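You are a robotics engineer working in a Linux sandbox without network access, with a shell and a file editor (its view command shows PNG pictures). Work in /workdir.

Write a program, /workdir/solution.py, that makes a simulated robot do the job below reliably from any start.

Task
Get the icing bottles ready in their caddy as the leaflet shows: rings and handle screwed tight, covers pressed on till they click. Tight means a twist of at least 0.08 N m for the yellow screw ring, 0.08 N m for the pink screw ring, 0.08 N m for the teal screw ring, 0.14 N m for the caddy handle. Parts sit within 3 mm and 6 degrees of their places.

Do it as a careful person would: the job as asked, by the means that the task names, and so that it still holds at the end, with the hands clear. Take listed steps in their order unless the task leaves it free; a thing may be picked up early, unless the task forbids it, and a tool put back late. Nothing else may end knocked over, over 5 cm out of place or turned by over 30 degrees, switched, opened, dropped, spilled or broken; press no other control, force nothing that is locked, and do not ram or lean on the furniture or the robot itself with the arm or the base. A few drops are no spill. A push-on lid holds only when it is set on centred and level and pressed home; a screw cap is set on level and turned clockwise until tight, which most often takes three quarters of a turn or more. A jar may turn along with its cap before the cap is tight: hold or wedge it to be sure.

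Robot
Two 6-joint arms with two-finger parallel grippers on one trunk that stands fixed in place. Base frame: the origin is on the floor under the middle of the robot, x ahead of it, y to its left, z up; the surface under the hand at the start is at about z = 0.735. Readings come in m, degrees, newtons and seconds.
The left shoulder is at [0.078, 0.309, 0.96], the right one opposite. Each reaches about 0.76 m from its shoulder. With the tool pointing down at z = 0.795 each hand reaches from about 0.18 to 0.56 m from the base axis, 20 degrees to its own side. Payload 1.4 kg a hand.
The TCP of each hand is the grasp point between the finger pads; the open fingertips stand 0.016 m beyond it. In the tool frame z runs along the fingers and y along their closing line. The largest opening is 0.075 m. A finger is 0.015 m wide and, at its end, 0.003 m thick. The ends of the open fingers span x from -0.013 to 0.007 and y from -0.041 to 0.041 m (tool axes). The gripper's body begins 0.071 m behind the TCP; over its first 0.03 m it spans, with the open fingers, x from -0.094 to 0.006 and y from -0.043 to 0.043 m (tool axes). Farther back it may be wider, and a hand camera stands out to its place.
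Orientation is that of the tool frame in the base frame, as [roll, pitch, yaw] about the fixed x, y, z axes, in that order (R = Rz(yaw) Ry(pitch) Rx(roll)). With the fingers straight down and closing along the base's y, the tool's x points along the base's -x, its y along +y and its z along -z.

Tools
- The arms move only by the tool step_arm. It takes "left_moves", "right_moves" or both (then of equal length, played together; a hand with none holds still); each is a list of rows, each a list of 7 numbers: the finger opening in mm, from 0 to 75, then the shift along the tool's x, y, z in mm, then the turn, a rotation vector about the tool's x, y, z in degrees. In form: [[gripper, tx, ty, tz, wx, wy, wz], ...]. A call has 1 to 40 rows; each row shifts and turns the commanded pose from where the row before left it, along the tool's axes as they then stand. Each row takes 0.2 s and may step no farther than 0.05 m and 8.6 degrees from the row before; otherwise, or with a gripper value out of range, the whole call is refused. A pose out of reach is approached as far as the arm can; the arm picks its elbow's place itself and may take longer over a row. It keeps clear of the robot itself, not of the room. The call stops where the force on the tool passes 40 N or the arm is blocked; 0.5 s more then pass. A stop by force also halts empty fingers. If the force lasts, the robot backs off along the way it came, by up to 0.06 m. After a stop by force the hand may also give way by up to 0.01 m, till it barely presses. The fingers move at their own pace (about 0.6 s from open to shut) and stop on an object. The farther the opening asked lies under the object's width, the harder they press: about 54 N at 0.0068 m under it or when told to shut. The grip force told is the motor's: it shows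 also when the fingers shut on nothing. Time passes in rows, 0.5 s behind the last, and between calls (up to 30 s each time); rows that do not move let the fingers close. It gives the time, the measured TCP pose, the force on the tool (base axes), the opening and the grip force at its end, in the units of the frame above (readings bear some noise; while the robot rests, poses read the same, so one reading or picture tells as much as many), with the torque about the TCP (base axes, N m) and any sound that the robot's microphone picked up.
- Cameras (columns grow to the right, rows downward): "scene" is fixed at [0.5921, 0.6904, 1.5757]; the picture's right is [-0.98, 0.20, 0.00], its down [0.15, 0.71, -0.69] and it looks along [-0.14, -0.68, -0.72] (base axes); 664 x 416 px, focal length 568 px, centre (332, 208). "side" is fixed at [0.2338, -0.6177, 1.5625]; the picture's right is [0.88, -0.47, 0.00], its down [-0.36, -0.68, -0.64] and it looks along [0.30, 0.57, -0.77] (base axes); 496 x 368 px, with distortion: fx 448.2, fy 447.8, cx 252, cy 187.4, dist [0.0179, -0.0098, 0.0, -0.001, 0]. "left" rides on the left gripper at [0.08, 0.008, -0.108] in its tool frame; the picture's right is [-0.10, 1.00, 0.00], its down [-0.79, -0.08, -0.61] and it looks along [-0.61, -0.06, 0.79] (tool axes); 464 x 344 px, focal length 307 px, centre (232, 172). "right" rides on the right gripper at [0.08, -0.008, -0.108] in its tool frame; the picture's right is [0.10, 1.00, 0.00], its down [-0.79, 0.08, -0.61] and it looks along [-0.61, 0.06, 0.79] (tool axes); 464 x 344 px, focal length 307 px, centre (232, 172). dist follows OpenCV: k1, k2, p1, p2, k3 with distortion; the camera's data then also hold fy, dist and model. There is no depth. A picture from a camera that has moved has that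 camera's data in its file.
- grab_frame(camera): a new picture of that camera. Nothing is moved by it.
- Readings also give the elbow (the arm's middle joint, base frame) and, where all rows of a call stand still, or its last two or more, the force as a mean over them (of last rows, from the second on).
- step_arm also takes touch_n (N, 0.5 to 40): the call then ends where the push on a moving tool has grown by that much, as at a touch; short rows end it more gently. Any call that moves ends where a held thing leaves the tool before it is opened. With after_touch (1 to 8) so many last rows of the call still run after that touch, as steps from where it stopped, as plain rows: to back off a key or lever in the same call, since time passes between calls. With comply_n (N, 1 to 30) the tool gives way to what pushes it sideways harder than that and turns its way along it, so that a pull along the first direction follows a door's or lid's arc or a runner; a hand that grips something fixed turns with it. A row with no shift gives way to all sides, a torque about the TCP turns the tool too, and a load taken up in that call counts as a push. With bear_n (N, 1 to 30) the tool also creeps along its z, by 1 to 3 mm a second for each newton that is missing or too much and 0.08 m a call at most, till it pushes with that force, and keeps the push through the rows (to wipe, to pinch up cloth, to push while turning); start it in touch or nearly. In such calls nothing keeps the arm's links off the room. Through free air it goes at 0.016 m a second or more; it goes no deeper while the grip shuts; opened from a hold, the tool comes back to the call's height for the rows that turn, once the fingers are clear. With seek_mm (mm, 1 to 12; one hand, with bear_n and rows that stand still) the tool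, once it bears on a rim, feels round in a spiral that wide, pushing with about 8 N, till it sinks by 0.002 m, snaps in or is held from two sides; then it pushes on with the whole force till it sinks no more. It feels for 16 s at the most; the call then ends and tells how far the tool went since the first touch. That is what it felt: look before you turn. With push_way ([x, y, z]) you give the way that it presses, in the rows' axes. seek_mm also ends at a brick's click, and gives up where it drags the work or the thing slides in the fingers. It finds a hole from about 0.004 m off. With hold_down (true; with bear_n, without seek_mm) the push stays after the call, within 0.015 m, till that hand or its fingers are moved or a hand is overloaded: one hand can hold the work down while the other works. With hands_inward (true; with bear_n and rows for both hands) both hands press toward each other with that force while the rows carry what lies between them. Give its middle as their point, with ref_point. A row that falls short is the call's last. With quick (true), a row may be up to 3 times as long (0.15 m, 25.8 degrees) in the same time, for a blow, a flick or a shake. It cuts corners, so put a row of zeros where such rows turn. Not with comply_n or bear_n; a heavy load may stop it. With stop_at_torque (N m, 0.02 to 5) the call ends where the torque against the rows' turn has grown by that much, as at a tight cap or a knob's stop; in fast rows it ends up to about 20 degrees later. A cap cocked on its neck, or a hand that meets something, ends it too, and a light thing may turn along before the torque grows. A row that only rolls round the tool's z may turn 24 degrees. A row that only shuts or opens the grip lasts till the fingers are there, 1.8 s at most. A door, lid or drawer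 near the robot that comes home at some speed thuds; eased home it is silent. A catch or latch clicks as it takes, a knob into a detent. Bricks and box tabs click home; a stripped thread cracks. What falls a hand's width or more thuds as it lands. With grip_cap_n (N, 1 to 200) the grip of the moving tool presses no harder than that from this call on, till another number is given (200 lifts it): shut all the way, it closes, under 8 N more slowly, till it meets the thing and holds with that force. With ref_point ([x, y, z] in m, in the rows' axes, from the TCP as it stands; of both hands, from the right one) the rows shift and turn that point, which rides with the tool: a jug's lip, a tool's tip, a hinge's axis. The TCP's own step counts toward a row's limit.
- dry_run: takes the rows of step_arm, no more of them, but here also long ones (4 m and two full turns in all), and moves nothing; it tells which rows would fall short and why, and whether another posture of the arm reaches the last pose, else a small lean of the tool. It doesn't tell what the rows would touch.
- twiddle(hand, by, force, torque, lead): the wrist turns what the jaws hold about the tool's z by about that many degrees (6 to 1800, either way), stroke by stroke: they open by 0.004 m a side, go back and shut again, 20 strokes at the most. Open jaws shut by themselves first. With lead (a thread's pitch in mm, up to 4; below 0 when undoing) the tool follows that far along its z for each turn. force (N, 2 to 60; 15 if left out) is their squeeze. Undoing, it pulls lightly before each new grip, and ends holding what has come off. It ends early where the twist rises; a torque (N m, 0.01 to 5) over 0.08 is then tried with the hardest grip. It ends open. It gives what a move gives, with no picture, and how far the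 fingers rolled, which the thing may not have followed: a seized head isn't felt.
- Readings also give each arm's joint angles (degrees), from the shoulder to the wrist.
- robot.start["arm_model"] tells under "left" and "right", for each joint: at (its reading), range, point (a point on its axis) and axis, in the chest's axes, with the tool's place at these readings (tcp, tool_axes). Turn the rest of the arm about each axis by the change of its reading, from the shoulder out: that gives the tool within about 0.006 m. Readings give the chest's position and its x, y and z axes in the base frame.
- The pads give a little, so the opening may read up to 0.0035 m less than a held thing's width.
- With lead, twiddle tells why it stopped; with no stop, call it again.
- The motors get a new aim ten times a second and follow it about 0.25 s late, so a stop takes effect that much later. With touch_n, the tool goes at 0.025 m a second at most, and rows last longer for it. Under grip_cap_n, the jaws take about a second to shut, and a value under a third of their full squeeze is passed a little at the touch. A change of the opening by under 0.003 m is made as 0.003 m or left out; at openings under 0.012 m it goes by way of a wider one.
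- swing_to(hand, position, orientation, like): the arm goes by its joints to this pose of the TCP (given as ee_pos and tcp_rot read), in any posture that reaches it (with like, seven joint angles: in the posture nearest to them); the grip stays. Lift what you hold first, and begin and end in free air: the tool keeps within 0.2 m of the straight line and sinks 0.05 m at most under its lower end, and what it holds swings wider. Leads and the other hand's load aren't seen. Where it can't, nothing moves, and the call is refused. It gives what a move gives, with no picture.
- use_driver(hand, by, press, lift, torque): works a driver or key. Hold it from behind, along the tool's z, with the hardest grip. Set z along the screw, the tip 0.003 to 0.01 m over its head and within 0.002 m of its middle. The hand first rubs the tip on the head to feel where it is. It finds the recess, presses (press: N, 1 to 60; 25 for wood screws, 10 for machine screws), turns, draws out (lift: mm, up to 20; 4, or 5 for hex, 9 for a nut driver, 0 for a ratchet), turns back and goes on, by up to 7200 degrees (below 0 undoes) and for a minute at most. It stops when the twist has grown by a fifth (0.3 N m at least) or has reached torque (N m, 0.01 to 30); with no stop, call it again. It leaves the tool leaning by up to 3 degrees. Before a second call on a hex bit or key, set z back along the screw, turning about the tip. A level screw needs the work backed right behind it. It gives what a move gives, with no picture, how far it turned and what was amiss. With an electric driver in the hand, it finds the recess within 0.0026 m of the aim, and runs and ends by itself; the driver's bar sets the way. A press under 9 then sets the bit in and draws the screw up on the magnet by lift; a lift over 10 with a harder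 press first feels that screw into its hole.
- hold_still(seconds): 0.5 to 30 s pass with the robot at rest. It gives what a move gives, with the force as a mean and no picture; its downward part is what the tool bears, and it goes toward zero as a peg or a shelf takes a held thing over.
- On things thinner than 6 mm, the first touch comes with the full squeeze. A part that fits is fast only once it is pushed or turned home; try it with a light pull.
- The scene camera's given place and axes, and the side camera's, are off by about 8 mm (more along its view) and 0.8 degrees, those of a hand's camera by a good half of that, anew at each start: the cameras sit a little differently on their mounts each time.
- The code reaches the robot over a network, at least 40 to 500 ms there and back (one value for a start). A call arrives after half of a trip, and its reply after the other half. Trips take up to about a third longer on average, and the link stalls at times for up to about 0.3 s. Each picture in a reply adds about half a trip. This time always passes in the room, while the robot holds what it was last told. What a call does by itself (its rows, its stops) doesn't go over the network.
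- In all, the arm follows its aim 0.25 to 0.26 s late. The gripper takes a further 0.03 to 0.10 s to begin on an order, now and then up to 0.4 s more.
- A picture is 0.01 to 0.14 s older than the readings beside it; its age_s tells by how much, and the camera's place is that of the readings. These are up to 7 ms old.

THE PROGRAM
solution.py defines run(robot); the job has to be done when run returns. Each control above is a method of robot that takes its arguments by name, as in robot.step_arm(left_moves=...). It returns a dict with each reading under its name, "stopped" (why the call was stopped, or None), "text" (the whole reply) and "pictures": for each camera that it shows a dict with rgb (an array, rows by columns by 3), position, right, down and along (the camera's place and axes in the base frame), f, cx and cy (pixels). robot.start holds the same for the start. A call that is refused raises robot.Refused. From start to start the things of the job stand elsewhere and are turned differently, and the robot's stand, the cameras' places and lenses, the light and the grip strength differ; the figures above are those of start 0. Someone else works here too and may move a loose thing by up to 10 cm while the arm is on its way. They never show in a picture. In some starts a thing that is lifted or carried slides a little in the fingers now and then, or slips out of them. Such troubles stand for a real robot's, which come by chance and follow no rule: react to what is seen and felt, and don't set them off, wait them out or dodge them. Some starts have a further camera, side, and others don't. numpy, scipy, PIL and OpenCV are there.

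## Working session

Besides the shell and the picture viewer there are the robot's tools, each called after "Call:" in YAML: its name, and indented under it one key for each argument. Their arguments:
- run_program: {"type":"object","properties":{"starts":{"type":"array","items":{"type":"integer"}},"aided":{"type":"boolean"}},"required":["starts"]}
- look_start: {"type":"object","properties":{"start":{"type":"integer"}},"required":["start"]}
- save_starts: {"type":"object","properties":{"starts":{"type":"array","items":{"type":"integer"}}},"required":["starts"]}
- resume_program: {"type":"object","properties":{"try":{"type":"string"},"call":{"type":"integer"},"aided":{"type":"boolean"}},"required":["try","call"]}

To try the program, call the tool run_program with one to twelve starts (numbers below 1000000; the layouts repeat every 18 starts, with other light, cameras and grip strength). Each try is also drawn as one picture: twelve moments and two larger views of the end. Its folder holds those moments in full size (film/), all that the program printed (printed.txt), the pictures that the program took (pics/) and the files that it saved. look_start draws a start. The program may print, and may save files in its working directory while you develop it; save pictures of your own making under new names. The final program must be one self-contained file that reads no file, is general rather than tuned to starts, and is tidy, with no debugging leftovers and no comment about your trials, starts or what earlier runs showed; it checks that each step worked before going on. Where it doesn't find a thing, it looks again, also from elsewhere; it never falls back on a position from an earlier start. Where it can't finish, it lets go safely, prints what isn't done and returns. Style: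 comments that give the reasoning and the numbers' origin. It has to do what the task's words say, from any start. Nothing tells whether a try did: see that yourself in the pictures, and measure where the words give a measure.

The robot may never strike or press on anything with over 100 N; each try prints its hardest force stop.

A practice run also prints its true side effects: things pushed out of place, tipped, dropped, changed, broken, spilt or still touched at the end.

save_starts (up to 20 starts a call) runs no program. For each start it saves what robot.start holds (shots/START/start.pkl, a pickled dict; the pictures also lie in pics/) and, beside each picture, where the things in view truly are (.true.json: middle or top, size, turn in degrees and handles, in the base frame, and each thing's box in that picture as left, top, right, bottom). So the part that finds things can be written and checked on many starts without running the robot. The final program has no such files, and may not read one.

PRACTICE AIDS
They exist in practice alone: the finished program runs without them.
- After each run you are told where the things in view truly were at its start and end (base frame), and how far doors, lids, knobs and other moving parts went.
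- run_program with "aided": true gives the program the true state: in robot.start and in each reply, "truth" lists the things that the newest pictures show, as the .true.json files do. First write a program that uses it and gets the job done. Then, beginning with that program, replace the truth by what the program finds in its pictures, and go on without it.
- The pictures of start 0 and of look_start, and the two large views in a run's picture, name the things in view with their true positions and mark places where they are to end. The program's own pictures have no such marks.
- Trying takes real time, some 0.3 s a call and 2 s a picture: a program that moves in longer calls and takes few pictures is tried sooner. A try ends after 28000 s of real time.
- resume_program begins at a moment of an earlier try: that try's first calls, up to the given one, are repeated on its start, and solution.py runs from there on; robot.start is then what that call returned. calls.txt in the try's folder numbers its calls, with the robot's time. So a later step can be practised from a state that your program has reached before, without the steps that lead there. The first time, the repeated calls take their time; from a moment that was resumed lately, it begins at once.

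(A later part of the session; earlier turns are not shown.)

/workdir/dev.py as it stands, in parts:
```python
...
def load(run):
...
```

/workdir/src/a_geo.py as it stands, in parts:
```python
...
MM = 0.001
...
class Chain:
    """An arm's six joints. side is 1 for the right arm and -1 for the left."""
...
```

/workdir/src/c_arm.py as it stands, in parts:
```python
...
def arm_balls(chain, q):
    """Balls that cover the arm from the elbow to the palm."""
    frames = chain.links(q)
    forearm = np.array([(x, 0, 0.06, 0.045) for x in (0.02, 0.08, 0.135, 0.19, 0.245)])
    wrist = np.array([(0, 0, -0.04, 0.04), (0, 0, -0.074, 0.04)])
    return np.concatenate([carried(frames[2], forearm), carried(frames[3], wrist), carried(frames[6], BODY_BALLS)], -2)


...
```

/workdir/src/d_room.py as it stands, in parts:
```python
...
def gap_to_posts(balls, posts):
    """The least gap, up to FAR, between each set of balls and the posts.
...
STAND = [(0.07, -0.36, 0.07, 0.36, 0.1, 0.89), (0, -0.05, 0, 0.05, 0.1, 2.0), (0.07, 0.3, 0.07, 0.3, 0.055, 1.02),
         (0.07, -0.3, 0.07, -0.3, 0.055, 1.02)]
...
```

```bash
cd /workdir && cat src/d_room.py
```

```text
# ---------------------------------------------------------------- keeping clear of things

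FAR = 0.05
# The robot itself refuses to bring its arms nearer to each other than about 55 mm between these balls.
ARM_GAP = 0.075


def gap_to_posts(balls, posts):
    """The least gap, up to FAR, between each set of balls and the posts.

    A post is a prism on the table over a line with a margin round it: (x0, y0, x1, y1, margin, z of its top).
    """
    x, y, z, radius = balls.reshape(-1, 4).T
    gap = np.full(len(x), FAR)
    for x0, y0, x1, y1, margin, top in posts:
        ex, ey = x1 - x0, y1 - y0
        span = margin + radius + FAR
        near = np.nonzero((z - radius < top + FAR) & (np.abs(x - x0 - ex / 2) < span + abs(ex) / 2)
                          & (np.abs(y - y0 - ey / 2) < span + abs(ey) / 2))[0]
        dx, dy, above = x[near] - x0, y[near] - y0, z[near] - top
        t = np.clip((dx * ex + dy * ey) / (ex * ex + ey * ey + 1e-12), 0, 1)
        beside = np.hypot(dx - t * ex, dy - t * ey) - margin
        distance = np.where((beside > 0) & (above > 0), np.hypot(beside, above), np.maximum(beside, above))
        gap[near] = np.minimum(gap[near], distance - radius[near])
    return gap.reshape(balls.shape[:-1]).min(-1)


def height(balls):
    return (balls[..., Z] - balls[..., 3]).min(-1) - TABLE_Z


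def gap_between(balls, fixed):
    gap = np.full(balls.shape[:-2], np.inf)
    for ball in fixed:
        gap = np.minimum(gap, (norm(balls[..., :3] - ball[:3]) - balls[..., 3]).min(-1) - ball[3])
    return gap


def bulk_of(arm, q=None):
    """Balls that cover an arm with its fingers and its load, as it stands or in given postures."""
    q = arm.q if q is None else q
    held = [carried(arm.in_hand, arm.load.balls)] if arm.load else []
    return np.concatenate([arm_balls(arm.chain, q), carried(arm.chain.fk(q), np.vstack([finger_balls(max(arm.width, arm.opening))] + held))], -2)


def between(a, b):
    return np.linspace(a, b, math.ceil(np.abs(b - a).max() / (2 * DEG)) + 2)


def raised(chain, q, level):
    """The postures that lift the tool straight up to a level, drawn in toward the shoulder where reach runs out."""
    T, path = chain.fk(q), [q]
    need = min(chain.joint_room(q), 3 * DEG) - DEG
    inward = unit((chain.base - T)[:3, 3] * (1, 1, 0)) * np.arange(0, 0.03, 0.001)[:, None]
    count = math.ceil((level - T[Z, 3]) / 0.01)
    for rise in [(level - T[Z, 3]) / max(count, 1)] * count:
        options = shift(inward[:, X], inward[:, Y], rise) @ T
        postures = chain.ik(options)
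        good = np.nonzero(chain.joint_room(postures) >= need)[0]
        if not len(good):
            break
        T = options[good[0]]
        path.append(postures[good[0]])


# The robot's own stand: the slab that carries the arms, the post behind its middle, and the two shoulders.
STAND = [(0.07, -0.36, 0.07, 0.36, 0.1, 0.89), (0, -0.05, 0, 0.05, 0.1, 2.0), (0.07, 0.3, 0.07, 0.3, 0.055, 1.02),
         (0.07, -0.3, 0.07, -0.3, 0.055, 1.02)]
# Until the table has been looked over: anything up to 0.145 m tall may stand on it, the leaflets begin 0.7 m ahead,
# and there are taller things off to the right.
UNSEEN = [(0.5, -1, 0.5, 1, 0.4, 0.88), (0.95, -1, 0.95, 1, 0.25, 1.1), (0.2, -0.68, 0.6, -0.68, 0.2, 0.94)]


class Room:
    """The arms and what stands round them."""

    def __init__(self, robot):
        self.arms = [Arm(robot, "left", -1), Arm(robot, "right", 1)]
        for arm, partner in zip(self.arms, self.arms[::-1]):
            arm.partner = partner
        self.parts, self.fixtures, self.free_table, self.margin = [], None, None, 45 * MM
        self.doubts = []

    @property
    def bodies(self):
        return self.parts + [arm.tool for arm in self.arms]

    def posts(self, but=()):
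        if self.fixtures is None:
            return STAND + UNSEEN
        but = list(but) + [arm.load for arm in self.arms]
        # The heights of things well beyond the parts aren't known, so the arms keep out of there.
        places = np.array([part.middle for part in self.parts])
        far, right = max(0.7, places[:, X].max() + 0.035) + 0.25, min(-0.5, places[:, Y].min() - 0.14) - 0.2
        walls = [(far, -1, far, 1, 0.25, 1.1), (0.2, right, 0.6, right, 0.2, 0.94)]
        return STAND + walls + self.fixtures + self.doubts + [post for part in self.parts if part not in but for post in part.posts]

    def clearance(self, arm, q):
        balls = bulk_of(arm, q)
        return np.minimum(gap_to_posts(balls, self.posts()), height(balls))

    def home(self, arm):
        """A posture out of the other arm's way, high over the table's corner."""
        return arm.plain.ik(shift(0.27, -0.42 * arm.side, 1.02) @ leaning(-0.5 * arm.side, 0))

    def ways(self, arm, goal):
        """Ways up, across and down to a posture, shortest first: one lot that cross level, one that slope or bend toward home."""
        ends = np.array([arm.q, goal])
        heights = arm.chain.fk(ends)[:, Z, 3]
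        up, down = (raised(arm.chain, q, heights.min() + 0.4) for q in ends)

        def legs(i, j, bend):
            a, b = up[:i + 1], down[:j + 1]
            via = (1 - bend) * (a[-1] + b[-1]) / 2 + bend * self.home(arm)
            return a, np.vstack([between(a[-1], via), between(via, b[-1])[1:]]), b[::-1]

        rises = np.ceil((heights.min() - heights) / 0.01 + np.arange(0, 40, 2)[:, None]).clip(0).astype(int)
        others = sorted(product(range(0, len(up), 4), range(0, len(down), 4), (0, 0.35, 0.7)), key=lambda way: np.dot(way, (1, 1, 40)))
        return (legs(i, j, 0) for i, j in rises), (legs(*way) for way in others)

    def route(self, arm, goal, shy=False):
        """The legs of the shortest clear way to a posture. With shy, it also keeps off the other arm as that stands.

        Posts have no overhangs, so the way up from a clear pose is clear.
        """
        if np.isnan(goal).any():
            raise Trouble(f"the {arm.hand} arm doesn't reach there")
        routes, arm.goal = [(-1, None)], goal
        least = min(ARM_GAP, self.apart(arm, arm.q)) - 8 * MM
        for ways in self.ways(arm, goal):
            for legs in ways:
                gap = self.clearance(arm, legs[1]).min()
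                if gap > routes[-1][0] and (not shy or self.apart(arm, np.vstack(legs)) > least):
                    routes.append((gap, [leg for leg in legs if len(leg) > 1]))
                    if gap >= self.margin:
                        return routes[-1][1]
            if routes[-1][0] > 0.6 * self.margin:
                break
        if routes[-1][0] < 0.3 * self.margin:
            raise Trouble(f"no clear way for the {arm.hand} arm")
        return next(legs for gap, legs in routes if gap >= routes[-1][0] - 2 * MM)

    def apart(self, arm, postures):
        """The least gap to the other arm in these postures."""
        return gap_between(bulk_of(arm, postures), bulk_of(arm.partner)).min()

    def make_way(self, arm, postures):
        if self.apart(arm, postures) < ARM_GAP:
            self.follow(arm.partner, self.route(arm.partner, self.home(arm.partner)))

    def travel(self, arm, goal):
        legs = self.route(arm, goal)
        self.make_way(arm, np.vstack(legs))
        self.follow(arm, legs)

    def follow(self, arm, legs):
        arm.more_lag[:], arm.tool.local = 0, np.eye(4)
        for leg in legs:
            if not arm.drive(paced(arm.chain, leg, 0.6 if arm.load else 1)):
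                raise Trouble(f"the {arm.hand} arm was stopped on its way: {arm.reply['stopped']}")
        if stretch(arm.chain, arm.q) > 1.25:
            arm.settle()

    def views(self, arm, target, row, distances):
        """Clear postures in which a point shows at a row of the hand's picture, with the camera's place in each."""
        heading, zenith, distance = grid(np.arange(0, 360, 10) * DEG, np.arange(-10, 86, 6) * DEG, distances)
        ray = arm.camera.local[:3, :3] @ unit([0, (row - 172) / 307, 1])
        T = leaning(heading, zenith - math.atan2(-ray[X], ray[Z]))
        eyes = target - apply(T, ray) * distance[:, None]
        T[:, :3, 3] = eyes - apply(T, arm.camera.local[:3, 3])
        q = arm.chain.ik(T)
        good = arm.chain.joint_room(q) > 5 * DEG
        good[good] = self.clearance(arm, q[good]) > self.margin
        return q[good], eyes[good]
```

```bash
cd /workdir && cat src/b_vis.py
```

```text
# ---------------------------------------------------------------- shapes, frames and fitting them to pictures

class Piece:
    """A bit of a part (corners in mm): a convex solid, a flat rim that faces one way, or an open line.

    look tells what lies inside its outline: "any", "dark" (darker than outside), a colour, or None if it only hides.
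    """

    def __init__(self, corners, look, facing=None, line=False):
        self.corners, self.look, self.facing, self.line = np.asarray(corners, float) * MM, look, facing, line
        self.middle = self.corners.mean(0)
        self.radius = norm(self.corners - self.middle).max()
        solid = facing is None and not line
        self.planes = np.unique(ConvexHull(self.corners).equations.round(5), axis=0) if solid else None


def lathe(profile, n=32, at=(0, 0)):
    angles = np.arange(n) * 2 * math.pi / n
    return [(at[0] + r * math.cos(a), at[1] + r * math.sin(a), z) for r, z in profile for a in angles]


def octagons(profile, at=(0, 0)):
    return [(at[0] + sx * a, at[1] + sy * b, z) for half, cut, z in profile for sx in (-1, 1) for sy in (-1, 1)
            for a, b in ((half, half - cut), (half - cut, half))]


def twists_of(T):
    R = T[:3, :3]
    return np.block([[R, np.cross(T[:3, 3], R.T).T], [np.zeros((3, 3)), R]])


class Frame:
    """A pose relative to a parent, and how far it may be off."""

    def __init__(self, local, parent=None, shape=(), mm=0, deg=0):
        self.local, self.parent, self.shape = local, parent, shape
        self.expect(mm, deg)

    def expect(self, mm=0, deg=0):
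        """Let fits move the frame by about so much, along and about its own axes, from where it is now."""
        self.prior = self.local
        self.sigma = np.r_[np.broadcast_to(mm, 3) * MM, np.broadcast_to(deg, 3) * DEG]

    @property
    def T(self):
        return self.local if self.parent is None else self.parent.T @ self.local

    def unknowns(self):
        """What can move this frame, each with the motion (shift at the origin, turn) that its six numbers give."""
        return (self.parent.unknowns() if self.parent else []) + ([(self, twists_of(self.T))] if self.sigma.any() else [])

    def offset(self):
        return step_of(inv(self.prior) @ self.local)

    def correct(self, step):
        self.local = self.local @ nudge(step)


@contextmanager
def held_fast(frames):
    """Keep fits from moving these frames for a while."""
    saved = [(frame, frame.sigma) for frame in frames]
    for frame, _ in saved:
        frame.sigma = np.zeros(6)
    try:
        yield
    finally:
        for frame, sigma in saved:
            frame.sigma = sigma


class Rider:
    """A frame as it rode on its parent at one moment; all riders of a frame share its relative pose."""

    def __init__(self, frame, parent):
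        self.frame, self.parent, self.shape = frame, parent, frame.shape

    @property
    def T(self):
        return self.parent.T @ self.frame.local

    def unknowns(self):
        return self.parent.unknowns() + ([(self.frame, twists_of(self.T))] if self.frame.sigma.any() else [])


class TrueChain(Chain):
    """An arm as it truly stands: each joint is some degrees off its reading, by an amount that fits can find.

    Pictures of known places show the tool's position to be read rightly in one posture, with the hand pointing down
    ahead of the shoulder, whatever these amounts are. So they come with a shift of the whole arm that cancels them there.
    """

    def __init__(self, side):
        super().__init__(side)
        self.plain, self.sigma = Chain(side), np.zeros(6)
        self.tcp = self.tcp + (0, 0, 2.7 * MM)
        self.stand = self.base @ nudge([1.3 * MM, 0, -1.6 * MM, -0.12 * DEG * side, -0.87 * DEG, 0])
        self.gauge = shift(0.393, -0.291 * side, 0.97) @ TOOL_DOWN
        self.gauge_q = self.plain.ik(self.gauge)
        self.correct(np.zeros(6))

    def offset(self):
        return self.zero

    def correct(self, step):
        self.zero = self.zero + step
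        error = self.plain.fk(self.gauge_q + self.zero)[:3, 3] - self.gauge[:3, 3]
        self.base = shift(*-error) @ self.stand
        self.base_shift = -self.plain.jacobian(self.gauge_q, self.gauge[:3, 3]) * np.repeat([1, 0], 3)[:, None]

    def joint_room(self, q):
        """How far the nearest joint is from its limit, or the elbow from straight (rad); below 0 if out of reach."""
        # The wrist's pitch lags more and more over the last degrees of its range, so these don't count.
        room = np.minimum(q - LOW, HIGH - 5 * DEG * (np.arange(6) == PITCH) - q).min(-1)
        # The shift doesn't make the arm any longer, so the elbow may truly be straighter than it reads.
        turret, shoulder, elbow = np.moveaxis((q + self.zero)[..., :PITCH], -1, 0)
        out, up = (UPPER * part(shoulder) + FORE * part(shoulder + elbow - FORE_BEND) for part in (np.sin, np.cos))
        wrist = np.stack([out * np.cos(turret), out * np.sin(turret) * self.side, up], -1) + (self.base - self.stand)[:3, 3]
        bend = np.minimum(q[..., ELBOW] - FORE_BEND - 8 * DEG, bend_for(norm(wrist)) - 5 * DEG)
        return np.nan_to_num(np.minimum(room, bend / 2), nan=-1.0)


class Posture:
    """The tool's pose at given joint angles; it can be a frame's parent."""

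    def __init__(self, chain, q):
        self.chain, self.q, self.zero = chain, q, None

    @property
    def T(self):
        if self.zero is not self.chain.zero:
            self.zero, self.tool = self.chain.zero, self.chain.fk(self.q)
        return self.tool

    def unknowns(self):
        return [(self.chain, self.chain.twists(self.q) + self.chain.base_shift)] if self.chain.sigma.any() else []


# Colours are told by a = ln(red/green), b = ln(green/blue), by how red a wood is (a - 0.71 b) and by ln(brightness), once
# the picture is balanced so that the table reads TABLE_COLOUR. The ranges enclose pixels sampled from each material.
TABLE_COLOUR = np.array([200.0, 165.0, 115.0])
ANY = (-9, 9)
COLOURS = {
    "table": ((0.06, 0.3), (0.235, 0.5), (-0.15, -0.005), (4.6, 9)),
    "glare": ((0, 0.3), (0.1, 0.5), (-9, 0.02), (5.25, 9)),
    "brown": ((0.15, 0.45), (0.16, 0.5), (0, 0.2), (3.4, 5.35)),
    "yellow": ((-0.05, 0.32), (0.6, 9), ANY, (4, 9)),
    "pink": ((0.28, 9), (-0.2, 0.19), (0.2, 9), (4.3, 9)),
    "teal": ((-9, -0.25), (-0.02, 0.4), ANY, (3.6, 9)),
    "blue": ((-9, -0.12), (-0.6, -0.06), ANY, (3.4, 9)),
    "white": ((-0.08, 0.11), (-0.08, 0.19), ANY, (4.75, 9)),
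    "grey": ((-0.1, 0.2), (-0.12, 0.255), ANY, (4.1, 9)),
}


def ramp(value, low, high):
    return np.clip((value - low) / (high - low), 0, 1)


def tones(rgb):
    red, green, blue = np.moveaxis(np.log(rgb + 8), -1, 0)
    return red - green, green - blue, red - 1.71 * green + 0.71 * blue, np.maximum(np.maximum(red, green), blue)


def likeness(tone, look):
    like = 1.0
    for value, (low, high), soft in zip(tone, COLOURS[look], (0.03, 0.03, 0.02, 0.12)):
        like = like * ramp(np.minimum(value - low, high - value), -soft, soft)
    return like


def white_balance(pictures):
    """The gains that give the table, the commonest bright orange in the pictures, its known hue."""
    rgb = np.vstack([pic.rgb[::4, ::4].reshape(-1, 3) for pic in pictures]).astype(np.float32)
    a, b, _, bright = tones(rgb)
    wood = (np.abs(a - 0.18) < 0.13) & (np.abs(b - 0.35) < 0.14) & (bright > 5.05) & (rgb.max(1) < 250)
    gain = TABLE_COLOUR / np.median(rgb[wood], 0) if wood.sum() > 500 else np.ones(3)
    return gain / gain.mean()


class Picture:
    def __init__(self, data, frame, hiders=(), gain=(1, 1, 1)):
        self.frame, self.hiders, self.gain, self.maps = frame, list(hiders), np.float32(gain), {}
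        self.f = data["f"]
        self.centre = np.array([data["cx"], data["cy"]]) - 0.5
        self.rgb = cv2.GaussianBlur(np.asarray(data["rgb"], np.uint8), (0, 0), 0.6)
        self.size = np.array(self.rgb.shape[1::-1])

    def map(self, look):
        """For each pixel, 0 to 255: how much it is of a colour, an "edge", or a dark "spot"."""
        if look not in self.maps:
            rgb = self.rgb * self.gain
            shade = np.log(rgb.mean(2) + 25)
            if look == "edge":
                like = ramp(np.hypot(*np.gradient(cv2.GaussianBlur(shade, (0, 0), 1.0))), 0.015, 0.09)
            elif look == "spot":
                like = ramp(cv2.morphologyEx(shade, cv2.MORPH_BLACKHAT, np.ones((11, 11))), 0.12, 0.36)
            else:
                like = likeness(tones(cv2.GaussianBlur(rgb, (0, 0), 0.6)), look)
            self.maps[look] = (255 * like).astype(np.uint8)
        return self.maps[look]

    @property
    def eye(self):
        return self.frame.T[:3, 3]

    def project(self, points):
        Q = apply(inv(self.frame.T), points)
        return Q[..., :2] / np.maximum(Q[..., 2:], MM) * self.f + self.centre, Q[..., 2]

    def ray(self, uv):
        xy = (np.asarray(uv, float) - self.centre) / self.f
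        return np.concatenate([xy, np.ones(xy.shape[:-1] + (1,))], -1) @ self.frame.T[:3, :3].T

    def on_level(self, uv, z):
        way = self.ray(uv)
        return self.eye + way * ((z - self.eye[Z]) / way[..., Z:])

    def sample(self, uv):
        return pick(self.rgb, uv) * self.gain


def pick(image, uv):
    """The image's values at any array of places. OpenCV takes them in rows of limited length."""
    flat = uv.reshape(-1, 2).astype(np.float32)
    rows = np.pad(flat, ((0, -len(flat) % 256 or 256), (0, 0))).reshape(-1, 256, 2)
    values = cv2.remap(image, rows, None, cv2.INTER_LINEAR, borderMode=cv2.BORDER_REPLICATE)
    return values.reshape((-1,) + image.shape[2:])[:len(flat)].reshape(uv.shape[:-1] + image.shape[2:]).astype(np.float32)


def hidden_by(piece, eyes, points, grow):
    """Which of the sight lines from the eyes to the points (in the piece's frame) pass through the piece."""
    eyes, length = np.broadcast_to(eyes, points.shape), norm(points - eyes)
    way = (points - eyes) / length[:, None]
    along = np.clip((way * (piece.middle - eyes)).sum(1), 0, length)
    near = norm(eyes + way * along[:, None] - piece.middle) < piece.radius + grow
    hidden = np.zeros(len(points), bool)
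    if near.any():
        normals = piece.planes[:, :3].T
        slope = way[near] @ normals
        cut = (grow - eyes[near] @ normals - piece.planes[:, 3]) / np.where(np.abs(slope) < 1e-9, 1e-9, slope)
        enter = np.where(slope < 0, cut, 0).max(1).clip(0)
        leave = np.where(slope >= 0, cut, np.inf).min(1)
        hidden[near] = enter < np.minimum(leave, length[near] - MM - 3 * max(grow, 0))
    return hidden


def unhidden(eyes, points, bodies, grow):
    """Which sight lines pass all the bodies with some room to spare."""
    eyes, clear = np.broadcast_to(eyes, points.shape), np.ones(len(points), bool)
    for body in bodies:
        into = inv(body.T)
        for piece in body.shape:
            if piece.planes is not None and clear.any():
                clear[clear] = ~hidden_by(piece, apply(into, eyes[clear]), apply(into, points[clear]), grow)
    return clear


def in_sight(pic, points, others):
    """Which points lie in the picture with none of the other bodies before them."""
    uv, depth = pic.project(points)
    keep = (depth > 0.01) & (uv > 3).all(1) & (uv < pic.size - 4).all(1)
    keep[keep] = unhidden(pic.eye, points[keep], others, 1.2 * MM)
    return keep


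def outline(pic, body, others=(), spacing=2.0):
    """Visible outline points of a body in its own frame, their outward normals in the picture, their piece numbers."""
    T = body.T
    eye = apply(inv(T), pic.eye)
    P, N, K = [np.zeros((0, 3))], [np.zeros((0, 2))], [np.zeros(0, int)]
    for k, piece in enumerate(body.shape):
        # Lines are the edges of a hand as its own camera sees them.
        if (piece.look is None or piece.line != (body in pic.hiders)
                or piece.facing is not None and unit(eye - piece.middle) @ piece.facing < 0.15):
            continue
        uv, depth = pic.project(apply(T, piece.corners))
        if depth.min() < 0.01 or (uv.max(0) < 0).any() or (uv.min(0) > pic.size).any():
            continue
        if piece.line:
            a = np.arange(len(uv) - 1)
            b = a + 1
        else:
            a = cv2.convexHull(uv.astype(np.float32), returnPoints=False).ravel()
            b = np.roll(a, -1)
        edge = uv[b] - uv[a]
        length = norm(edge) + 1e-9
        run = np.r_[0, np.cumsum(length)]
        s = np.arange(spacing / 2, run[-1], max(spacing, run[-1] / 160))
        i = np.searchsorted(run, s) - 1
        t = ((s - run[i]) / length[i])[:, None]
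        t = t * depth[a[i], None] / (t * depth[a[i], None] + (1 - t) * depth[b[i], None])
        points = piece.corners[a[i]] * (1 - t) + piece.corners[b[i]] * t
        seen = np.ones(len(s), bool)
        # A rim lies in its body's surface, so it is tested a little above that.
        probe = points if piece.facing is None else points + piece.facing * 1.5 * MM
        for own in body.shape:
            if own is not piece and own.planes is not None and not piece.line:
                seen &= ~hidden_by(own, eye, probe, -0.1 * MM)
        P.append(points[seen])
        N.append((np.column_stack([edge[i, 1], -edge[i, 0]]) / length[i, None])[seen])
        K.append(np.full(seen.sum(), k))
    P, N, K = np.vstack(P), np.vstack(N), np.concatenate(K)
    keep = in_sight(pic, apply(T, P), [other for other in list(others) + pic.hiders if other is not body])
    return P[keep], N[keep], K[keep]


def edges_near(pic, body, uv, N, K, reach):
    """Along each outline normal, in half pixels: where the picture has edges, and how much each is like the part's."""
    s = np.arange(-reach - 2.5, reach + 2.6, 0.5)
    line = uv[:, None] + N[:, None] * s[None, :, None]
    across = np.column_stack([N[:, 1], -N[:, 0]])[:, None]
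    colour = sum(pic.sample(line + across * k) for k in (-1, 0, 1)) / 3
    change = (colour[:, 2:] - colour[:, :-2])[:, 4:-4]
    slope = norm(change)
    contrast = slope / (colour.mean(2)[:, 5:-5] + 40)
    # Wood grain and noise stay under a contrast of about 0.07.
    weight = contrast ** 2 / (contrast ** 2 + 0.07 ** 2) * (0.7 + 0.5 * np.minimum(contrast, 0.6))
    looks = np.array([piece.look for piece in body.shape])[K]
    for look in set(looks):
        rows = looks == look
        if look == "dark":
            weight[rows] *= change[rows].sum(2) > 0
        elif look != "any":
            like = likeness(tones(colour[rows]), look)
            weight[rows] *= 0.1 + 0.9 * np.clip(like[:, :-10] - 0.8 * like[:, 10:], 0, 1)
    before, here, after = slope[:, :-2], slope[:, 1:-1], slope[:, 2:]
    fraction = np.clip(0.5 * (before - after) / np.minimum(before - 2 * here + after, -1e-9), -1, 1)
    return s[6:-6] + 0.5 * fraction, ((here >= before) & (here > after)) * weight[:, 1:-1]


def fit(pairs, others=(), reaches=(10, 6, 3, 2)):
    """Move all uncertain frames until each (picture, body) outline lies on the picture's edges.

    Edges are looked for within each reach (pixels) in turn. Returns for each pair how well each point is borne out, 0 to 1.
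    """
    index = {}
    for pic, body in pairs:
        for unknown, _ in pic.frame.unknowns() + body.unknowns():
            index.setdefault(unknown, 6 * len(index))
    sigma = np.concatenate([np.zeros(0)] + [unknown.sigma for unknown in index])
    support = [np.zeros(0)] * len(pairs)
    for reach in reaches:
        seen = []
        for i, (pic, body) in enumerate(pairs):
            P, N, K = outline(pic, body, others)
            support[i] = np.zeros(0)
            if len(P) >= 3:
                uv = pic.project(apply(body.T, P))[0]
                seen.append((i, P, N, uv) + edges_near(pic, body, uv, N, K, reach + 1))
        for width in np.maximum(reach * np.array([0.6, 0.4, 0.3]), 0.6):
            H, pulls = np.eye(len(sigma)), np.zeros(len(sigma))
            for i, P, N, first_uv, at, score in seen:
                pic, body = pairs[i]
                points = apply(body.T, P)
                uv, depth = pic.project(points)
                miss = at - ((uv - first_uv) * N).sum(1)[:, None]
                like = score / (1 + (miss / width) ** 2) ** 2
                best = np.arange(len(like)), like.argmax(1)
                support[i] = like[best]
                rate = np.column_stack([N, -(N * (uv - pic.centre)).sum(1) / pic.f]) * (pic.f / depth)[:, None]
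                rate = rate @ pic.frame.T[:3, :3].T
                rate = np.hstack([rate, np.cross(points, rate)])
                moves = np.zeros((6, len(sigma)))
                for sign, frame in ((1, body), (-1, pic.frame)):
                    for unknown, twists in frame.unknowns():
                        moves[:, index[unknown]:index[unknown] + 6] += sign * twists
                moves *= sigma
                # Neighbouring points share their errors, so four of them count as one.
                weight = support[i] / (4 * max(0.6, width / 2) ** 2)
                H += moves.T @ (rate.T @ (rate * weight[:, None])) @ moves
                pulls += moves.T @ (rate.T @ (weight * miss[best]))
            if index:
                off = np.concatenate([unknown.offset() for unknown in index]) / np.where(sigma > 0, sigma, np.inf)
                step = np.linalg.solve(H, pulls - off) * sigma
                for unknown, k in index.items():
                    unknown.correct(step[k:k + 6])
    return support
```

```bash
cd /workdir && cat > x2.py <<'E'
import pickle,sys,glob,re
for d in sorted(glob.glob('/workdir/runs/%s*'%sys.argv[1])):
    f=open(d+'/log.pkl','rb'); mx=0; heard={}
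    while True:
        try: n,k,r=pickle.load(f)
        except EOFError: break
        if n=='refused': print(d[-8:],'refused',k,r[1][:200]); continue
        if n=='note' or 'text' not in r: continue
        if 'out of reach' in r['text'] or r.get('stopped'):
            m=re.search(r'[^\n]*out of reach[^\n]*',r['text'])
            print(d[-8:],r['n'],n,list(k)[:1],r.get('stopped'),m and m.group(0)[:260], r['right_joint angles'] if 'right_moves' in k else r['left_joint angles'])
        for h in('left','right'):
            if h+'_contact_force' in r: mx=max(mx,sum(x*x for x in r[h+'_contact_force'])**.5)
        if r.get('heard'): heard.setdefault(str(r['heard'])[:50],[]).append(r['n'])
    print(d[-8:],'max force %.0f'%mx,heard)
E
python3 x2.py 022; sed -n '/^== step 12/,/^== step 13/p' runs/022_start303/say.txt | grep -v '   turn' | cut -c1-200 | head -70
```

```text
start300 903 step_arm ['right_moves'] stopped in row 7 (right hand): the arm was blocked; the commanded pose is now the measured one right hand out of reach, approached as far as the arm can: row 6 (row 6: the arm would meet the robot's body; short by 0.008 m and 2.0 degrees) [54.1, 16.8, 0.0, 142.4, -43.9, 73.7, -4.5]
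start300 max force 7 {'snap': [807, 868, 919]}
start301 max force 7 {'snap': [786, 846, 903]}
start302 max force 6 {'snap': [841, 900, 956]}
start303 max force 8 {'snap': [827, 865, 899]}
start304 max force 7 {'snap': [828, 864, 923]}
start305 1129 step_arm ['right_moves'] None right hand out of reach, approached as far as the arm can: row 6 (row 6: the arm would meet the other arm; short by 0.015 m and 3.0 degrees) [-8.9, 5.8, 0.0, 118.3, 49.9, 48.0, -79.9]
start305 max force 8 {'snap': [883, 940, 977]}
start306 max force 6 {'snap': [810, 847, 882]}
start307 max force 7 {'snap': [777, 834, 870]}
start308 907 step_arm ['right_moves'] stopped in row 9 (right hand): the held thing left the tool; the commanded pose is now the measured one None [16.4, 10.3, 0.0, 113.6, 14.9, 117.0, 25.6]
start308 max force 9 {'snap': [885, 969, 1004], 'thud': [907]}
start309 900 step_arm ['right_moves'] stopped in row 8 (right hand): the arm was blocked; the commanded pose is now the measured one right hand out of reach, approached as far as the arm can: row 7 (row 7: the arm would meet the robot's body; short by 0.004 m and 1.0 degrees) [55.3, 22.4, 0.0, 129.7, -35.3, 116.0, 16.8]
start309 max force 6 {'snap': [807, 864, 900]}
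start310 328 step_arm ['left_moves'] stopped in row 7 (left hand): the held thing left the tool; the commanded pose is now the measured one None [41.4, 37.8, 0.0, 97.5, 16.7, 89.0, 4.2]
start310 max force 6 {'snap': [995, 1054, 1109]}
start311 max force 7 {'snap': [819, 876, 932]}
== step 12 handle t 2205 call 903
pick handle right lean 13 cost 5.7 rest 0
   fit@909 han 0.20(255) fix [-0.8  0.2 -1.0] | err -
   fit@911 han 0.20(256) fix [-0.1 -0.1 -0.8] | err -
   fit@913 han 0.23(240) fix [ 0.2  0.1 -0.7] | err -
  at [2.1 2.3 2.8] [-1.0  0.2  0.0]
  grip width 11.2 of 11.9 force 50.1
   fit@918 han 0.36(161) fix [ 0.0  0.0 -0.0] | err -
  in hand [-2.8 -0.1  0.7 -0.0 -2.7  0.1] width 11.2 0.35
   fit@922 han 0.38(161) fix [0.0 0.0 0.0] | err -
  in hand [-3.0 -0.1  1.1  0.0 -2.8  0.1] width 11.2 0.37
  put down [-0.4  0.1 -0.0] [-1.0 -1.2  1.3] [0.3 0.6 2.1]
   fit@926 han 0.37(245) fix [-0.1 -0.0  0.4] | err -
pick handle right lean 31 cost 2.4 rest None
   fit@930 han 0.29(158) fix [-0.1 -0.1  0.3] | err -
   fit@932 han 0.27(156) fix [-0.2 -0.1  0.4] | err -
   fit@934 han 0.25(160) fix [-0.4  0.0  0.6] | err -
  at [ 1.1 -0.3  1.2] [0.6 1.1 1.0]
  grip width 28.8 of 29.8 force 50.4
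   fit@939 han 0.47(134) fix [0.0 0.0 0.0] | err -
  in hand [ 1.0  0.1 -2.4 -0.2 -1.4  0.3] width 28.8 0.45
  watch d 0.27 angle 90 az 77 elev 16 shown 1.00 arm 0.0 cost 4.0
  watch d 0.36 angle 90 az 167 elev 28 shown 1.00 arm 0.0 cost 4.9
   fit@951 han 0.48(149)/0.45(148)/0.41(131) cad 0.41(176)/0.33(219)/0.00(0) fix [-0.3 -0.6  0.1] [-0.3 -0.1 -0.1] [ 0.1 -0.1  1.8] | err -
  in hand [ 0.4 -0.1 -1.2 -0.3 -0.3  0.4] width 28.8 0.44
  over [-0.6 -1.0 20.0 -0.0  1.0 -0.7]
   fit@959 han 0.42(145)/0.49(149)/0.39(131) cad 0.37(219)/0.36(182)/0.00(0) fix [-0.3 -0.3  0.6] [ 0.3 -1.0  0.3] [-1.0 -0.8  1.1] | err -
  in hand [ 0.5 -0.1 -1.2 -0.3 -0.6  0.4] width 28.8 0.43
  over [ 1.5 -0.6 11.4 -0.1 -0.3  0.1]
  dropped True [ 0.5 -0.8  0.5  0.3  0.4  0.0] [-0.1 -0.5  1.1] -
  entered [ 8.3 -5.1  7.1 -0.4 -1.3 -0.4] [ 0.2 -0.1 -0.9] -
   fit@970 han 0.52(167)/0.42(139)/0.40(131) cad 0.39(168)/0.38(210)/0.00(0) fix [-0.0 -0.9  0.2] [-0.1 -0.2  0.5] [-1.4 -1.3  0.6] | err -
  in hand [ 0.5 -0.2 -1.4 -0.4  0.4  0.5] width 28.8 0.45
  seen [ 5.2 -5.6  7.8 -0.4 -0.2 -0.5]
  NO ENTRY
  watch d 0.27 angle 90 az 77 elev 16 shown 1.00 arm 0.0 cost 6.3
  watch d 0.36 angle 90 az 167 elev 28 shown 1.00 arm 0.0 cost 5.6
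   fit@978 han 0.47(141)/0.51(163)/0.31(131) cad 0.37(213)/0.37(173)/0.00(0) fix [ 0.1 -0.2 -0.1] [ 0.5 -0.6  0.8] [-1.8 -1.4  0.2] | err -
  in hand [ 0.3 -0.1 -1.4 -0.3  0.5  0.3] width 28.8 0.43
  over [ 3.6 -5.0  6.4 -0.3  0.2 -0.5]
   fit@985 han 0.44(166)/0.39(143)/0.44(132) cad 0.40(171)/0.36(205)/0.00(0) fix [ 0.6 -0.8  0.7] [-0.2 -0.2  0.4] [-1.4 -0.6  0.4] | err -
  in hand [ 0.5 -0.1 -1.5 -0.3  0.2  0.4] width 28.8 0.42
  over [ 0.4  1.5  3.5  0.3 -0.1 -0.1]
  dropped True [ 0.7 -1.2  1.3 -0.2 -0.0 -0.0] [-1.2 -0.8  0.4] -
  entered [ 6.8 -3.3  8.1 -0.8 -1.4  0.3] [ 0.4  0.7 -1.1] -
   fit@998 han 0.42(140)/0.52(167)/0.34(132) cad 0.39(209)/0.40(164)/0.00(0) fix [-0.2 -0.6  0.4] [ 0.7 -0.8  0.3] [-1.4 -0.5  0.6] | err -
  in hand [ 0.5 -0.2 -1.4 -0.4  0.7  0.5] width 28.8 0.43
  seen [ 5.7 -2.9  7.9 -0.7 -0.8  0.2]
  NO ENTRY
  watch d 0.33 angle 90 az 87 elev 34 shown 0.75 arm 0.0 cost 5.8
  watch d 0.45 angle 90 az 167 elev 40 shown 1.00 arm 0.0 cost 6.4
   fit@1006 han 0.43(181)/0.44(101)/0.34(131) cad 0.40(198)/0.45(197)/0.00(0) fix [ 0.2 -0.3 -0.0] [-0.2 -0.3 -0.2] [-1.7 -0.8  0.3] | err -
  in hand [ 0.1 -0.2 -0.7 -0.4  0.8  0.5] width 28.8 0.40
  over [ 6.3 -3.4 10.9 -0.8 -0.9 -0.0]
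   fit@1013 han 0.36(101)/0.40(163)/0.37(130) cad 0.45(191)/0.41(181)/0.00(0) fix [-0.0 -0.4 -0.4] [ 0.0 -0.2 -0.5] [-1.1 -0.9  0.3] | err -
  in hand [ 0.2 -0.2 -0.9 -0.3  1.2  0.4] width 28.8 0.37
  over [-3.0  0.3  5.4 -0.2  0.5  0.1]
  dropped True [-1.2 -0.7 -0.3  0.0  0.5 -0.1] [-0.8 -0.1  0.0] -
  entered [ 0.2 -0.8  1.2  0.1 -0.3  0.0] [ 0.1  0.7 -0.2] -
   fit@1023 han 0.45(154)/0.26(96)/0.38(128) cad 0.40(172)/0.47(185)/0.00(0) fix [ 0.0 -0.8 -0.2] [-0.1 -0.2 -0.3] [-0.9 -0.7  0.9] | err -
  in hand [ 0.4 -0.2 -1.2 -0.3  1.4  0.3] width 28.8 0.38
  seen [-0.3 -0.3  0.7  0.1 -0.0  0.1]
  regrip right lean 30 angle 120 cost 2.1
   fit@1033 han 0.34(147) fix [ 0.3 -0.0  1.3] | err -
   fit@1035 han 0.39(164) fix [-0.2  0.1  0.3] | err -
   fit@1037 han 0.30(186) fix [ 0.0 -0.0  0.5] | err -
  at [-0.1  1.2  1.3] [-1.7 -1.0 -0.1]
  watch d 0.30 angle 90 az 97 elev 16 shown 1.00 arm 0.0 cost 4.2
   fit@1105 han 0.49(161)/0.37(146) cad 0.44(59)/0.66(12) fix [-0.2 -0.7 -0.0] [-1.9  0.2 -0.4] | err -
  final [-0.1 -0.2  1.2 -0.3  0.1  0.0] 0.43 -
```

```bash
cd /workdir && cat > x3.py <<'E'
import pickle,sys
from r3 import *
d='/workdir/runs/'+sys.argv[1]; a,b=int(sys.argv[2]),int(sys.argv[3])
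f=open(d+'/log.pkl','rb'); h=sys.argv[4]
while True:
    try: n,k,r=pickle.load(f)
    except EOFError: break
    if n in('note','refused') or not a<=r['n']<=b: continue
    if 'time_s' not in r or h+'_ee_pos' not in r: print(r['n'],n); continue
    q=np.radians(np.delete(r[h+'_joint angles'],2)); c=Chain(1 if h=='right' else -1)
    B=arm_balls(c,q); g=[gap_to_posts(B[None],[p])[0]/MM for p in STAND]
    print(r['n'],n,[(x,len(v) if isinstance(v,list) else v) for x,v in k.items()][:2],r[h+'_ee_pos'],r[h+'_joint angles'],r[h+'_contact_force'],np.round(g),r.get('stopped'))
    if r.get('stopped'): print(r['text'][:600]); print(np.array(k[h+'_moves']))
E
python3 x3.py 022_start300 895 906 right; python3 x3.py 022_start309 893 903 right; sed -n '/^== step 11/,/^== step 12/p' runs/022_start300/say.txt | grep -v fit@ | cut -c1-150
```

```text
895 grab_frame
896 grab_frame
897 step_arm [('right_moves', 8)] [0.2771, 0.0735, 0.8765] [54.0, 13.6, 0.0, 142.0, -39.7, 73.4, -4.5] [0.2, 0.3, -0.1] [38.0 50.0 50.0 50.0] None
898 step_arm [('right_moves', 8)] [0.2791, 0.0761, 0.8649] [54.0, 16.9, 0.0, 142.4, -44.2, 73.7, -4.5] [0.7, -1.5, 1.9] [40.0 50.0 50.0 50.0] None
899 step_arm [('right_moves', 9)] [0.2792, 0.0761, 0.8652] [54.0, 16.9, 0.0, 142.4, -44.1, 73.6, -4.5] [-1.1, -0.8, -0.2] [40.0 50.0 50.0 50.0] None
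900 grab_frame
901 grab_frame
902 step_arm [('right_moves', 3), ('grip_cap_n', 50)] [0.2793, 0.0761, 0.8653] [54.0, 16.9, 0.0, 142.4, -44.1, 73.6, -4.5] [0.3, -0.4, 0.7] [40.0 50.0 50.0 50.0] None
903 step_arm [('right_moves', 19)] [0.2787, 0.0756, 0.8644] [54.1, 16.8, 0.0, 142.4, -43.9, 73.7, -4.5] [0.2, -0.7, 2.6] [39.0 50.0 50.0 50.0] stopped in row 7 (right hand): the arm was blocked; the commanded pose is now the measured one
time_s: 2232.9
left_ee_pos: [0.1628, 0.1683, 1.023]
left_tcp_rot: [176.9, 26.5, 146.2]
left_contact_force: [0.4, 0.0, 0.7]
left_wrist_torque: [-0.03, -0.03, -0.01]
left_width: 0.0752
left_grip_force: 0.1
left_joint angles: [60.1, -34.4, 0.0, 119.3, 72.3, 104.2, 24.1]
left_elbow: [-0.0048, 0.4121, 1.178]
right_ee_pos: [0.2787, 0.0756, 0.8644]
right_tcp_rot: [173.1, 65.5, -115.5]
right_contact_force: [0.2, -0.7, 2.6]
right_wrist_torque: [-0.04, 0.02, -0.01]
right_width: 0.0236
right_grip_force: 46.1
right_joint angles: [54.1, 16.8, 0.0, 142.4, -43.9, 73.7, -4.5]
right_elbow: [0.1171, -0.2219, 1.
[[  0.0  26.7   2.2  -4.5  -0.0   5.0   1.4]
 [  0.0  27.0   2.2  -4.2  -0.0   5.1   1.4]
 [  0.0  27.0   2.1  -3.7  -0.0   5.1   1.4]
 [  0.0  26.8   2.0  -3.5  -0.0   5.1   1.3]
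 [  0.0  26.8   2.0  -3.2  -0.1   5.1   1.3]
 [  0.0  26.6   1.8  -2.9  -0.1   5.1   1.3]
 [  0.0  26.4   1.8  -2.7  -0.1   5.1   1.2]
 [  0.0   0.0  -0.0   0.0  -0.0   0.0   0.0]
 [  0.0   0.0  -0.0   0.0  -0.0   0.0   0.0]
 [  0.0   0.0  -0.0   0.0  -0.0   0.0   0.0]
 [  0.0 -26.6  -1.2   0.3   0.1  -5.1  -1.2]
 [  0.0 -26.8  -1.3   0.5   0.1  -5.1  -1.3]
 [  0.0 -26.9  -1.3   0.8   0.1  -5.1  -1.3]
 [  0.0 -27.1  -1.4   1.1   0.0  -5.1  -1.3]
 [  0.0 -27.2  -1.5   1.4   0.0  -5.1  -1.4]
 [  0.0 -27.4  -1.5   1.7   0.0  -5.1  -1.4]
 [  0.0 -27.4  -1.7   2.0   0.0  -5.1  -1.4]
 [  0.0   0.0   0.0   0.0   0.0   0.0  -0.0]
 [  0.0   0.0   0.0   0.0   0.0   0.0  -0.0]]
904 step_arm [('right_moves', 3)] [0.2786, 0.0758, 0.8646] [54.1, 16.8, 0.0, 142.4, -43.9, 73.7, -4.5] [0.3, 0.8, 1.2] [39.0 50.0 50.0 50.0] None
905 swing_to [('hand', 'right'), ('position', 3)] [0.279, 0.0757, 0.8649] [54.0, 16.8, 0.0, 142.4, -43.9, 73.7, -4.5] [0.4, 0.4, 0.4] [40.0 50.0 50.0 50.0] None
906 step_arm [('right_moves', 8)] [0.2814, 0.0744, 0.9159] [53.6, 6.5, 0.0, 138.5, -29.5, 73.4, -4.7] [-0.8, -1.0, -0.5] [42.0 50.0 50.0 50.0] None
893 grab_frame
894 step_arm [('right_moves', 7)] [0.3834, 0.0537, 0.891] [55.0, 20.0, 0.0, 128.7, -32.4, 116.3, 16.6] [-0.5, -0.1, -0.6] [50.0 48.0 50.0 50.0] None
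895 step_arm [('right_moves', 7)] [0.3835, 0.054, 0.8777] [55.1, 22.4, 0.0, 129.6, -35.9, 116.5, 16.7] [1.0, -0.4, 0.1] [50.0 48.0 50.0 50.0] None
896 step_arm [('right_moves', 9)] [0.3835, 0.0542, 0.8781] [55.1, 22.3, 0.0, 129.6, -35.8, 116.4, 16.7] [0.2, 0.6, 0.6] [50.0 48.0 50.0 50.0] None
897 grab_frame
898 grab_frame
899 step_arm [('right_moves', 3), ('grip_cap_n', 50)] [0.3838, 0.0539, 0.8781] [55.1, 22.3, 0.0, 129.6, -35.8, 116.4, 16.6] [-1.1, 0.3, 0.8] [50.0 48.0 50.0 50.0] None
900 step_arm [('right_moves', 19)] [0.3805, 0.0543, 0.8749] [55.3, 22.4, 0.0, 129.7, -35.3, 116.0, 16.8] [1.0, 0.9, 0.1] [50.0 47.0 50.0 50.0] stopped in row 8 (right hand): the arm was blocked; the commanded pose is now the measured one
time_s: 2016.9
left_ee_pos: [0.357, 0.1842, 0.9559]
left_tcp_rot: [176.6, 45.8, 105.2]
left_contact_force: [-0.3, -0.3, -0.4]
left_wrist_torque: [-0.02, 0.0, -0.02]
left_width: 0.0746
left_grip_force: 0.1
left_joint angles: [7.1, -7.0, 0.0, 122.5, 39.3, 50.3, -57.1]
left_elbow: [0.048, 0.3009, 1.2221]
right_ee_pos: [0.3805, 0.0543, 0.8749]
right_tcp_rot: [170.4, 65.7, -163.8]
right_contact_force: [1.0, 0.9, 0.1]
right_wrist_torque: [-0.04, -0.02, 0.01]
right_width: 0.0237
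right_grip_force: 51.9
right_joint angles: [55.3, 22.4, 0.0, 129.7, -35.3, 116.0, 16.8]
right_elbow: [0.129, -0.201, 1.204]
[[  0.0  26.5  -8.1  -2.9   0.8   4.6  -2.4]
 [  0.0  26.8  -7.7  -2.7   0.8   4.7  -2.3]
 [  0.0  26.8  -7.4  -2.3   0.8   4.7  -2.3]
 [  0.0  26.7  -7.1  -2.0   0.8   4.8  -2.2]
 [  0.0  26.5  -7.0  -1.6   0.8   4.8  -2.2]
 [  0.0  26.4  -6.7  -1.4   0.8   4.8  -2.1]
 [  0.0  26.2  -6.4  -1.0   0.8   4.8  -2.1]
 [  0.0  -0.0  -0.0  -0.0  -0.0  -0.0  -0.0]
 [  0.0  -0.0  -0.0  -0.0  -0.0  -0.0  -0.0]
 [  0.0  -0.0  -0.0  -0.0  -0.0  -0.0  -0.0]
 [  0.0 -26.4   5.5  -1.3  -0.8  -4.8   2.1]
 [  0.0 -26.7   5.7  -0.9  -0.8  -4.8   2.1]
 [  0.0 -26.8   5.9  -0.7  -0.8  -4.8   2.2]
 [  0.0 -27.0   6.1  -0.3  -0.8  -4.8   2.2]
 [  0.0 -27.1   6.3  -0.1  -0.8  -4.7   2.3]
 [  0.0 -27.3   6.6   0.4  -0.8  -4.7   2.3]
 [  0.0 -27.4   6.8   0.7  -0.8  -4.7   2.4]
 [  0.0   0.0   0.0  -0.0  -0.0   0.0   0.0]
 [  0.0   0.0   0.0  -0.0  -0.0   0.0   0.0]]
901 step_arm [('right_moves', 3)] [0.3808, 0.0553, 0.8761] [55.3, 22.4, 0.0, 129.6, -35.5, 116.1, 16.8] [0.1, -0.2, 0.7] [50.0 47.0 50.0 50.0] None
902 swing_to [('hand', 'right'), ('position', 3)] [0.3815, 0.0546, 0.8769] [55.3, 22.3, 0.0, 129.6, -35.5, 116.2, 16.7] [0.3, -0.8, 0.1] [50.0 47.0 50.0 50.0] None
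903 step_arm [('right_moves', 8)] [0.3819, 0.0521, 0.9232] [54.8, 14.4, 0.0, 126.2, -23.8, 115.6, 16.6] [-0.1, 0.1, -1.1] [50.0 49.0 50.0 50.0] None
== step 11 cover t 2164 call 872
pick cover right lean 33 cost 3.5 rest None
  at [-0.4  0.8 -1.5] [-0.1 -1.1  1.0]
  in hand [-1.3  0.1  0.1  0.0 -1.0  0.0] width 24.0 0.49
  watch d 0.33 angle 106 az 147 elev 34 shown 0.62 arm 0.0 cost 7.2
  in hand [-0.5  0.0 -0.6  0.1  0.8 -0.1] width 24.0 0.52
  over [-0.2  0.4 16.2 -0.3  2.5 -0.3]
  in hand [-0.2  0.1 -0.9 -0.0  0.2 -0.0] width 24.0 0.55
  over [-1.3 -0.7  6.4  0.2  0.1  0.2]
  entered [ 0.9 -0.5  0.2 -0.0 -0.3  0.0] [-1.1 -0.8 -0.2] -
  in hand [-0.5  0.1 -0.5 -0.0  0.3 -0.0] width 24.0 0.55
  seen [ 1.2  0.5  0.6 -0.0 -0.3 -0.2]
  grip width 23.6 of 24.3 force 46.1
   press 22 [-0.4 -0.5 -0.8] [-0.2  0.1 -0.0] - None stopped in row 7 (right hand): the arm was blocked; the commanded pose is now the measured one
  regrip left lean 5 angle 5 cost 30.2
  at [-0.0  0.3 -0.8] [-0.1 -0.8  0.0]
  grip width 22.8 of 24.3 force 46.5
   press 22 [-0.1  0.1 -1.0] [-0.0 -0.0  0.0] - snap None
  watch d 0.33 angle 99 az -97 elev 16 shown 1.00 arm 0.0 cost 4.6
  final [ 0.2  0.3 -0.1  0.9 -0.8 -0.0] 0.65 -
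== step 12 handle t 2276 call 924
```

```bash
cd /workdir && ls shots | tr '\n' ' '; ls shots/3 shots/3/pics; ls runs/022_start303 | head -30; ls runs/022_start303/pics | head; cat mont.py; python3 - <<'E'
import json
print(json.dumps(json.load(open('/workdir/shots/3/pics/000_scene.true.json')))[:700])
E
```

```text
0 1 10 11 12 13 14 15 16 17 2 200 201 202 203 204 205 206 207 208 209 210 211 212 213 214 215 216 217 218 219 220 221 222 223 224 225 226 227 228 229 230 231 232 233 234 235 236 237 238 239 3 4 5 6 7 8 9 shots/3:
pics
start.pkl

shots/3/pics:
000_left.json
000_left.png
000_left.true.json
000_right.json
000_right.png
000_right.true.json
000_scene.json
000_scene.png
000_scene.true.json
000_side.json
000_side.png
000_side.true.json
calls.txt
ck00_113.pkl
ck01_178.pkl
ck02_221.pkl
ck03_267.pkl
ck04_310.pkl
ck05_358.pkl
ck06_410.pkl
ck07_541.pkl
ck08_658.pkl
ck09_771.pkl
ck10_831.pkl
ck11_869.pkl
ck12_903.pkl
ck13_1105.pkl
film
film.png
fits
log.pkl
pics
printed.txt
say.txt
solution.py
000_left.json
000_left.png
000_right.json
000_right.png
000_scene.json
000_scene.png
000_side.json
000_side.png
006_left.json
006_left.png
import sys, numpy as np
from PIL import Image, ImageDraw
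def mont(files, cols, out, scale=1, labels=None):
    ims=[Image.open(f).convert('RGB') if isinstance(f,str) else Image.fromarray(f) for f in files]
    ims=[im.resize((int(im.width*scale),int(im.height*scale)),Image.LANCZOS) for im in ims]
    w=max(i.width for i in ims); h=max(i.height for i in ims)
    rows=(len(ims)+cols-1)//cols
    M=Image.new('RGB',(w*cols,h*rows))
    for k,im in enumerate(ims):
        d=ImageDraw.Draw(im)
        lab=labels[k] if labels else (files[k][-30:] if isinstance(files[k],str) else str(k))
        d.text((3,3),lab,fill=(255,0,0))
        M.paste(im,((k%cols)*w,(k//cols)*h))
    M.save(out)
if __name__=='__main__':
    mont(sys.argv[4:],int(sys.argv[2]),sys.argv[1],float(sys.argv[3]))
{"time_s": 0.0, "things": [{"name": "bottle caddy", "centre": [0.427, 0.005, 0.756], "size": [0.188, 0.191, 0.042], "yaw": -85.0, "tilt": 0, "foot_top_z": [0.735, 0.777], "box": [263, 141, 379, 248]}, {"name": "yellow icing bottle", "centre": [0.338, 0.195, 0.786], "size": [0.044, 0.044, 0.102], "yaw": -12.0, "tilt": 0, "foot_top_z": [0.735, 0.837], "box": [426, 199, 470, 252]}, {"name": "piping nozzle", "centre": [0.494, 0.18, 0.752], "size": [0.022, 0.021, 0.034], "yaw": 108.0, "tilt": 0, "foot_top_z": [0.735, 0.769], "box": [362, 284, 377, 301]}, {"name": "pink icing bottle", "centre": [0.271, 0.083, 0.786], "size": [0.044, 0.044, 0.102], "yaw": 63.0, "tilt": 0, "foot_top_z": [0.735, 0.83
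```

```bash
cd /workdir && ls pics | head -60; ls runs/002*/pics | head -40
```

```text
000_left.json
000_left.png
000_right.json
000_right.png
000_scene.json
000_scene.png
000_side.json
000_side.png
```

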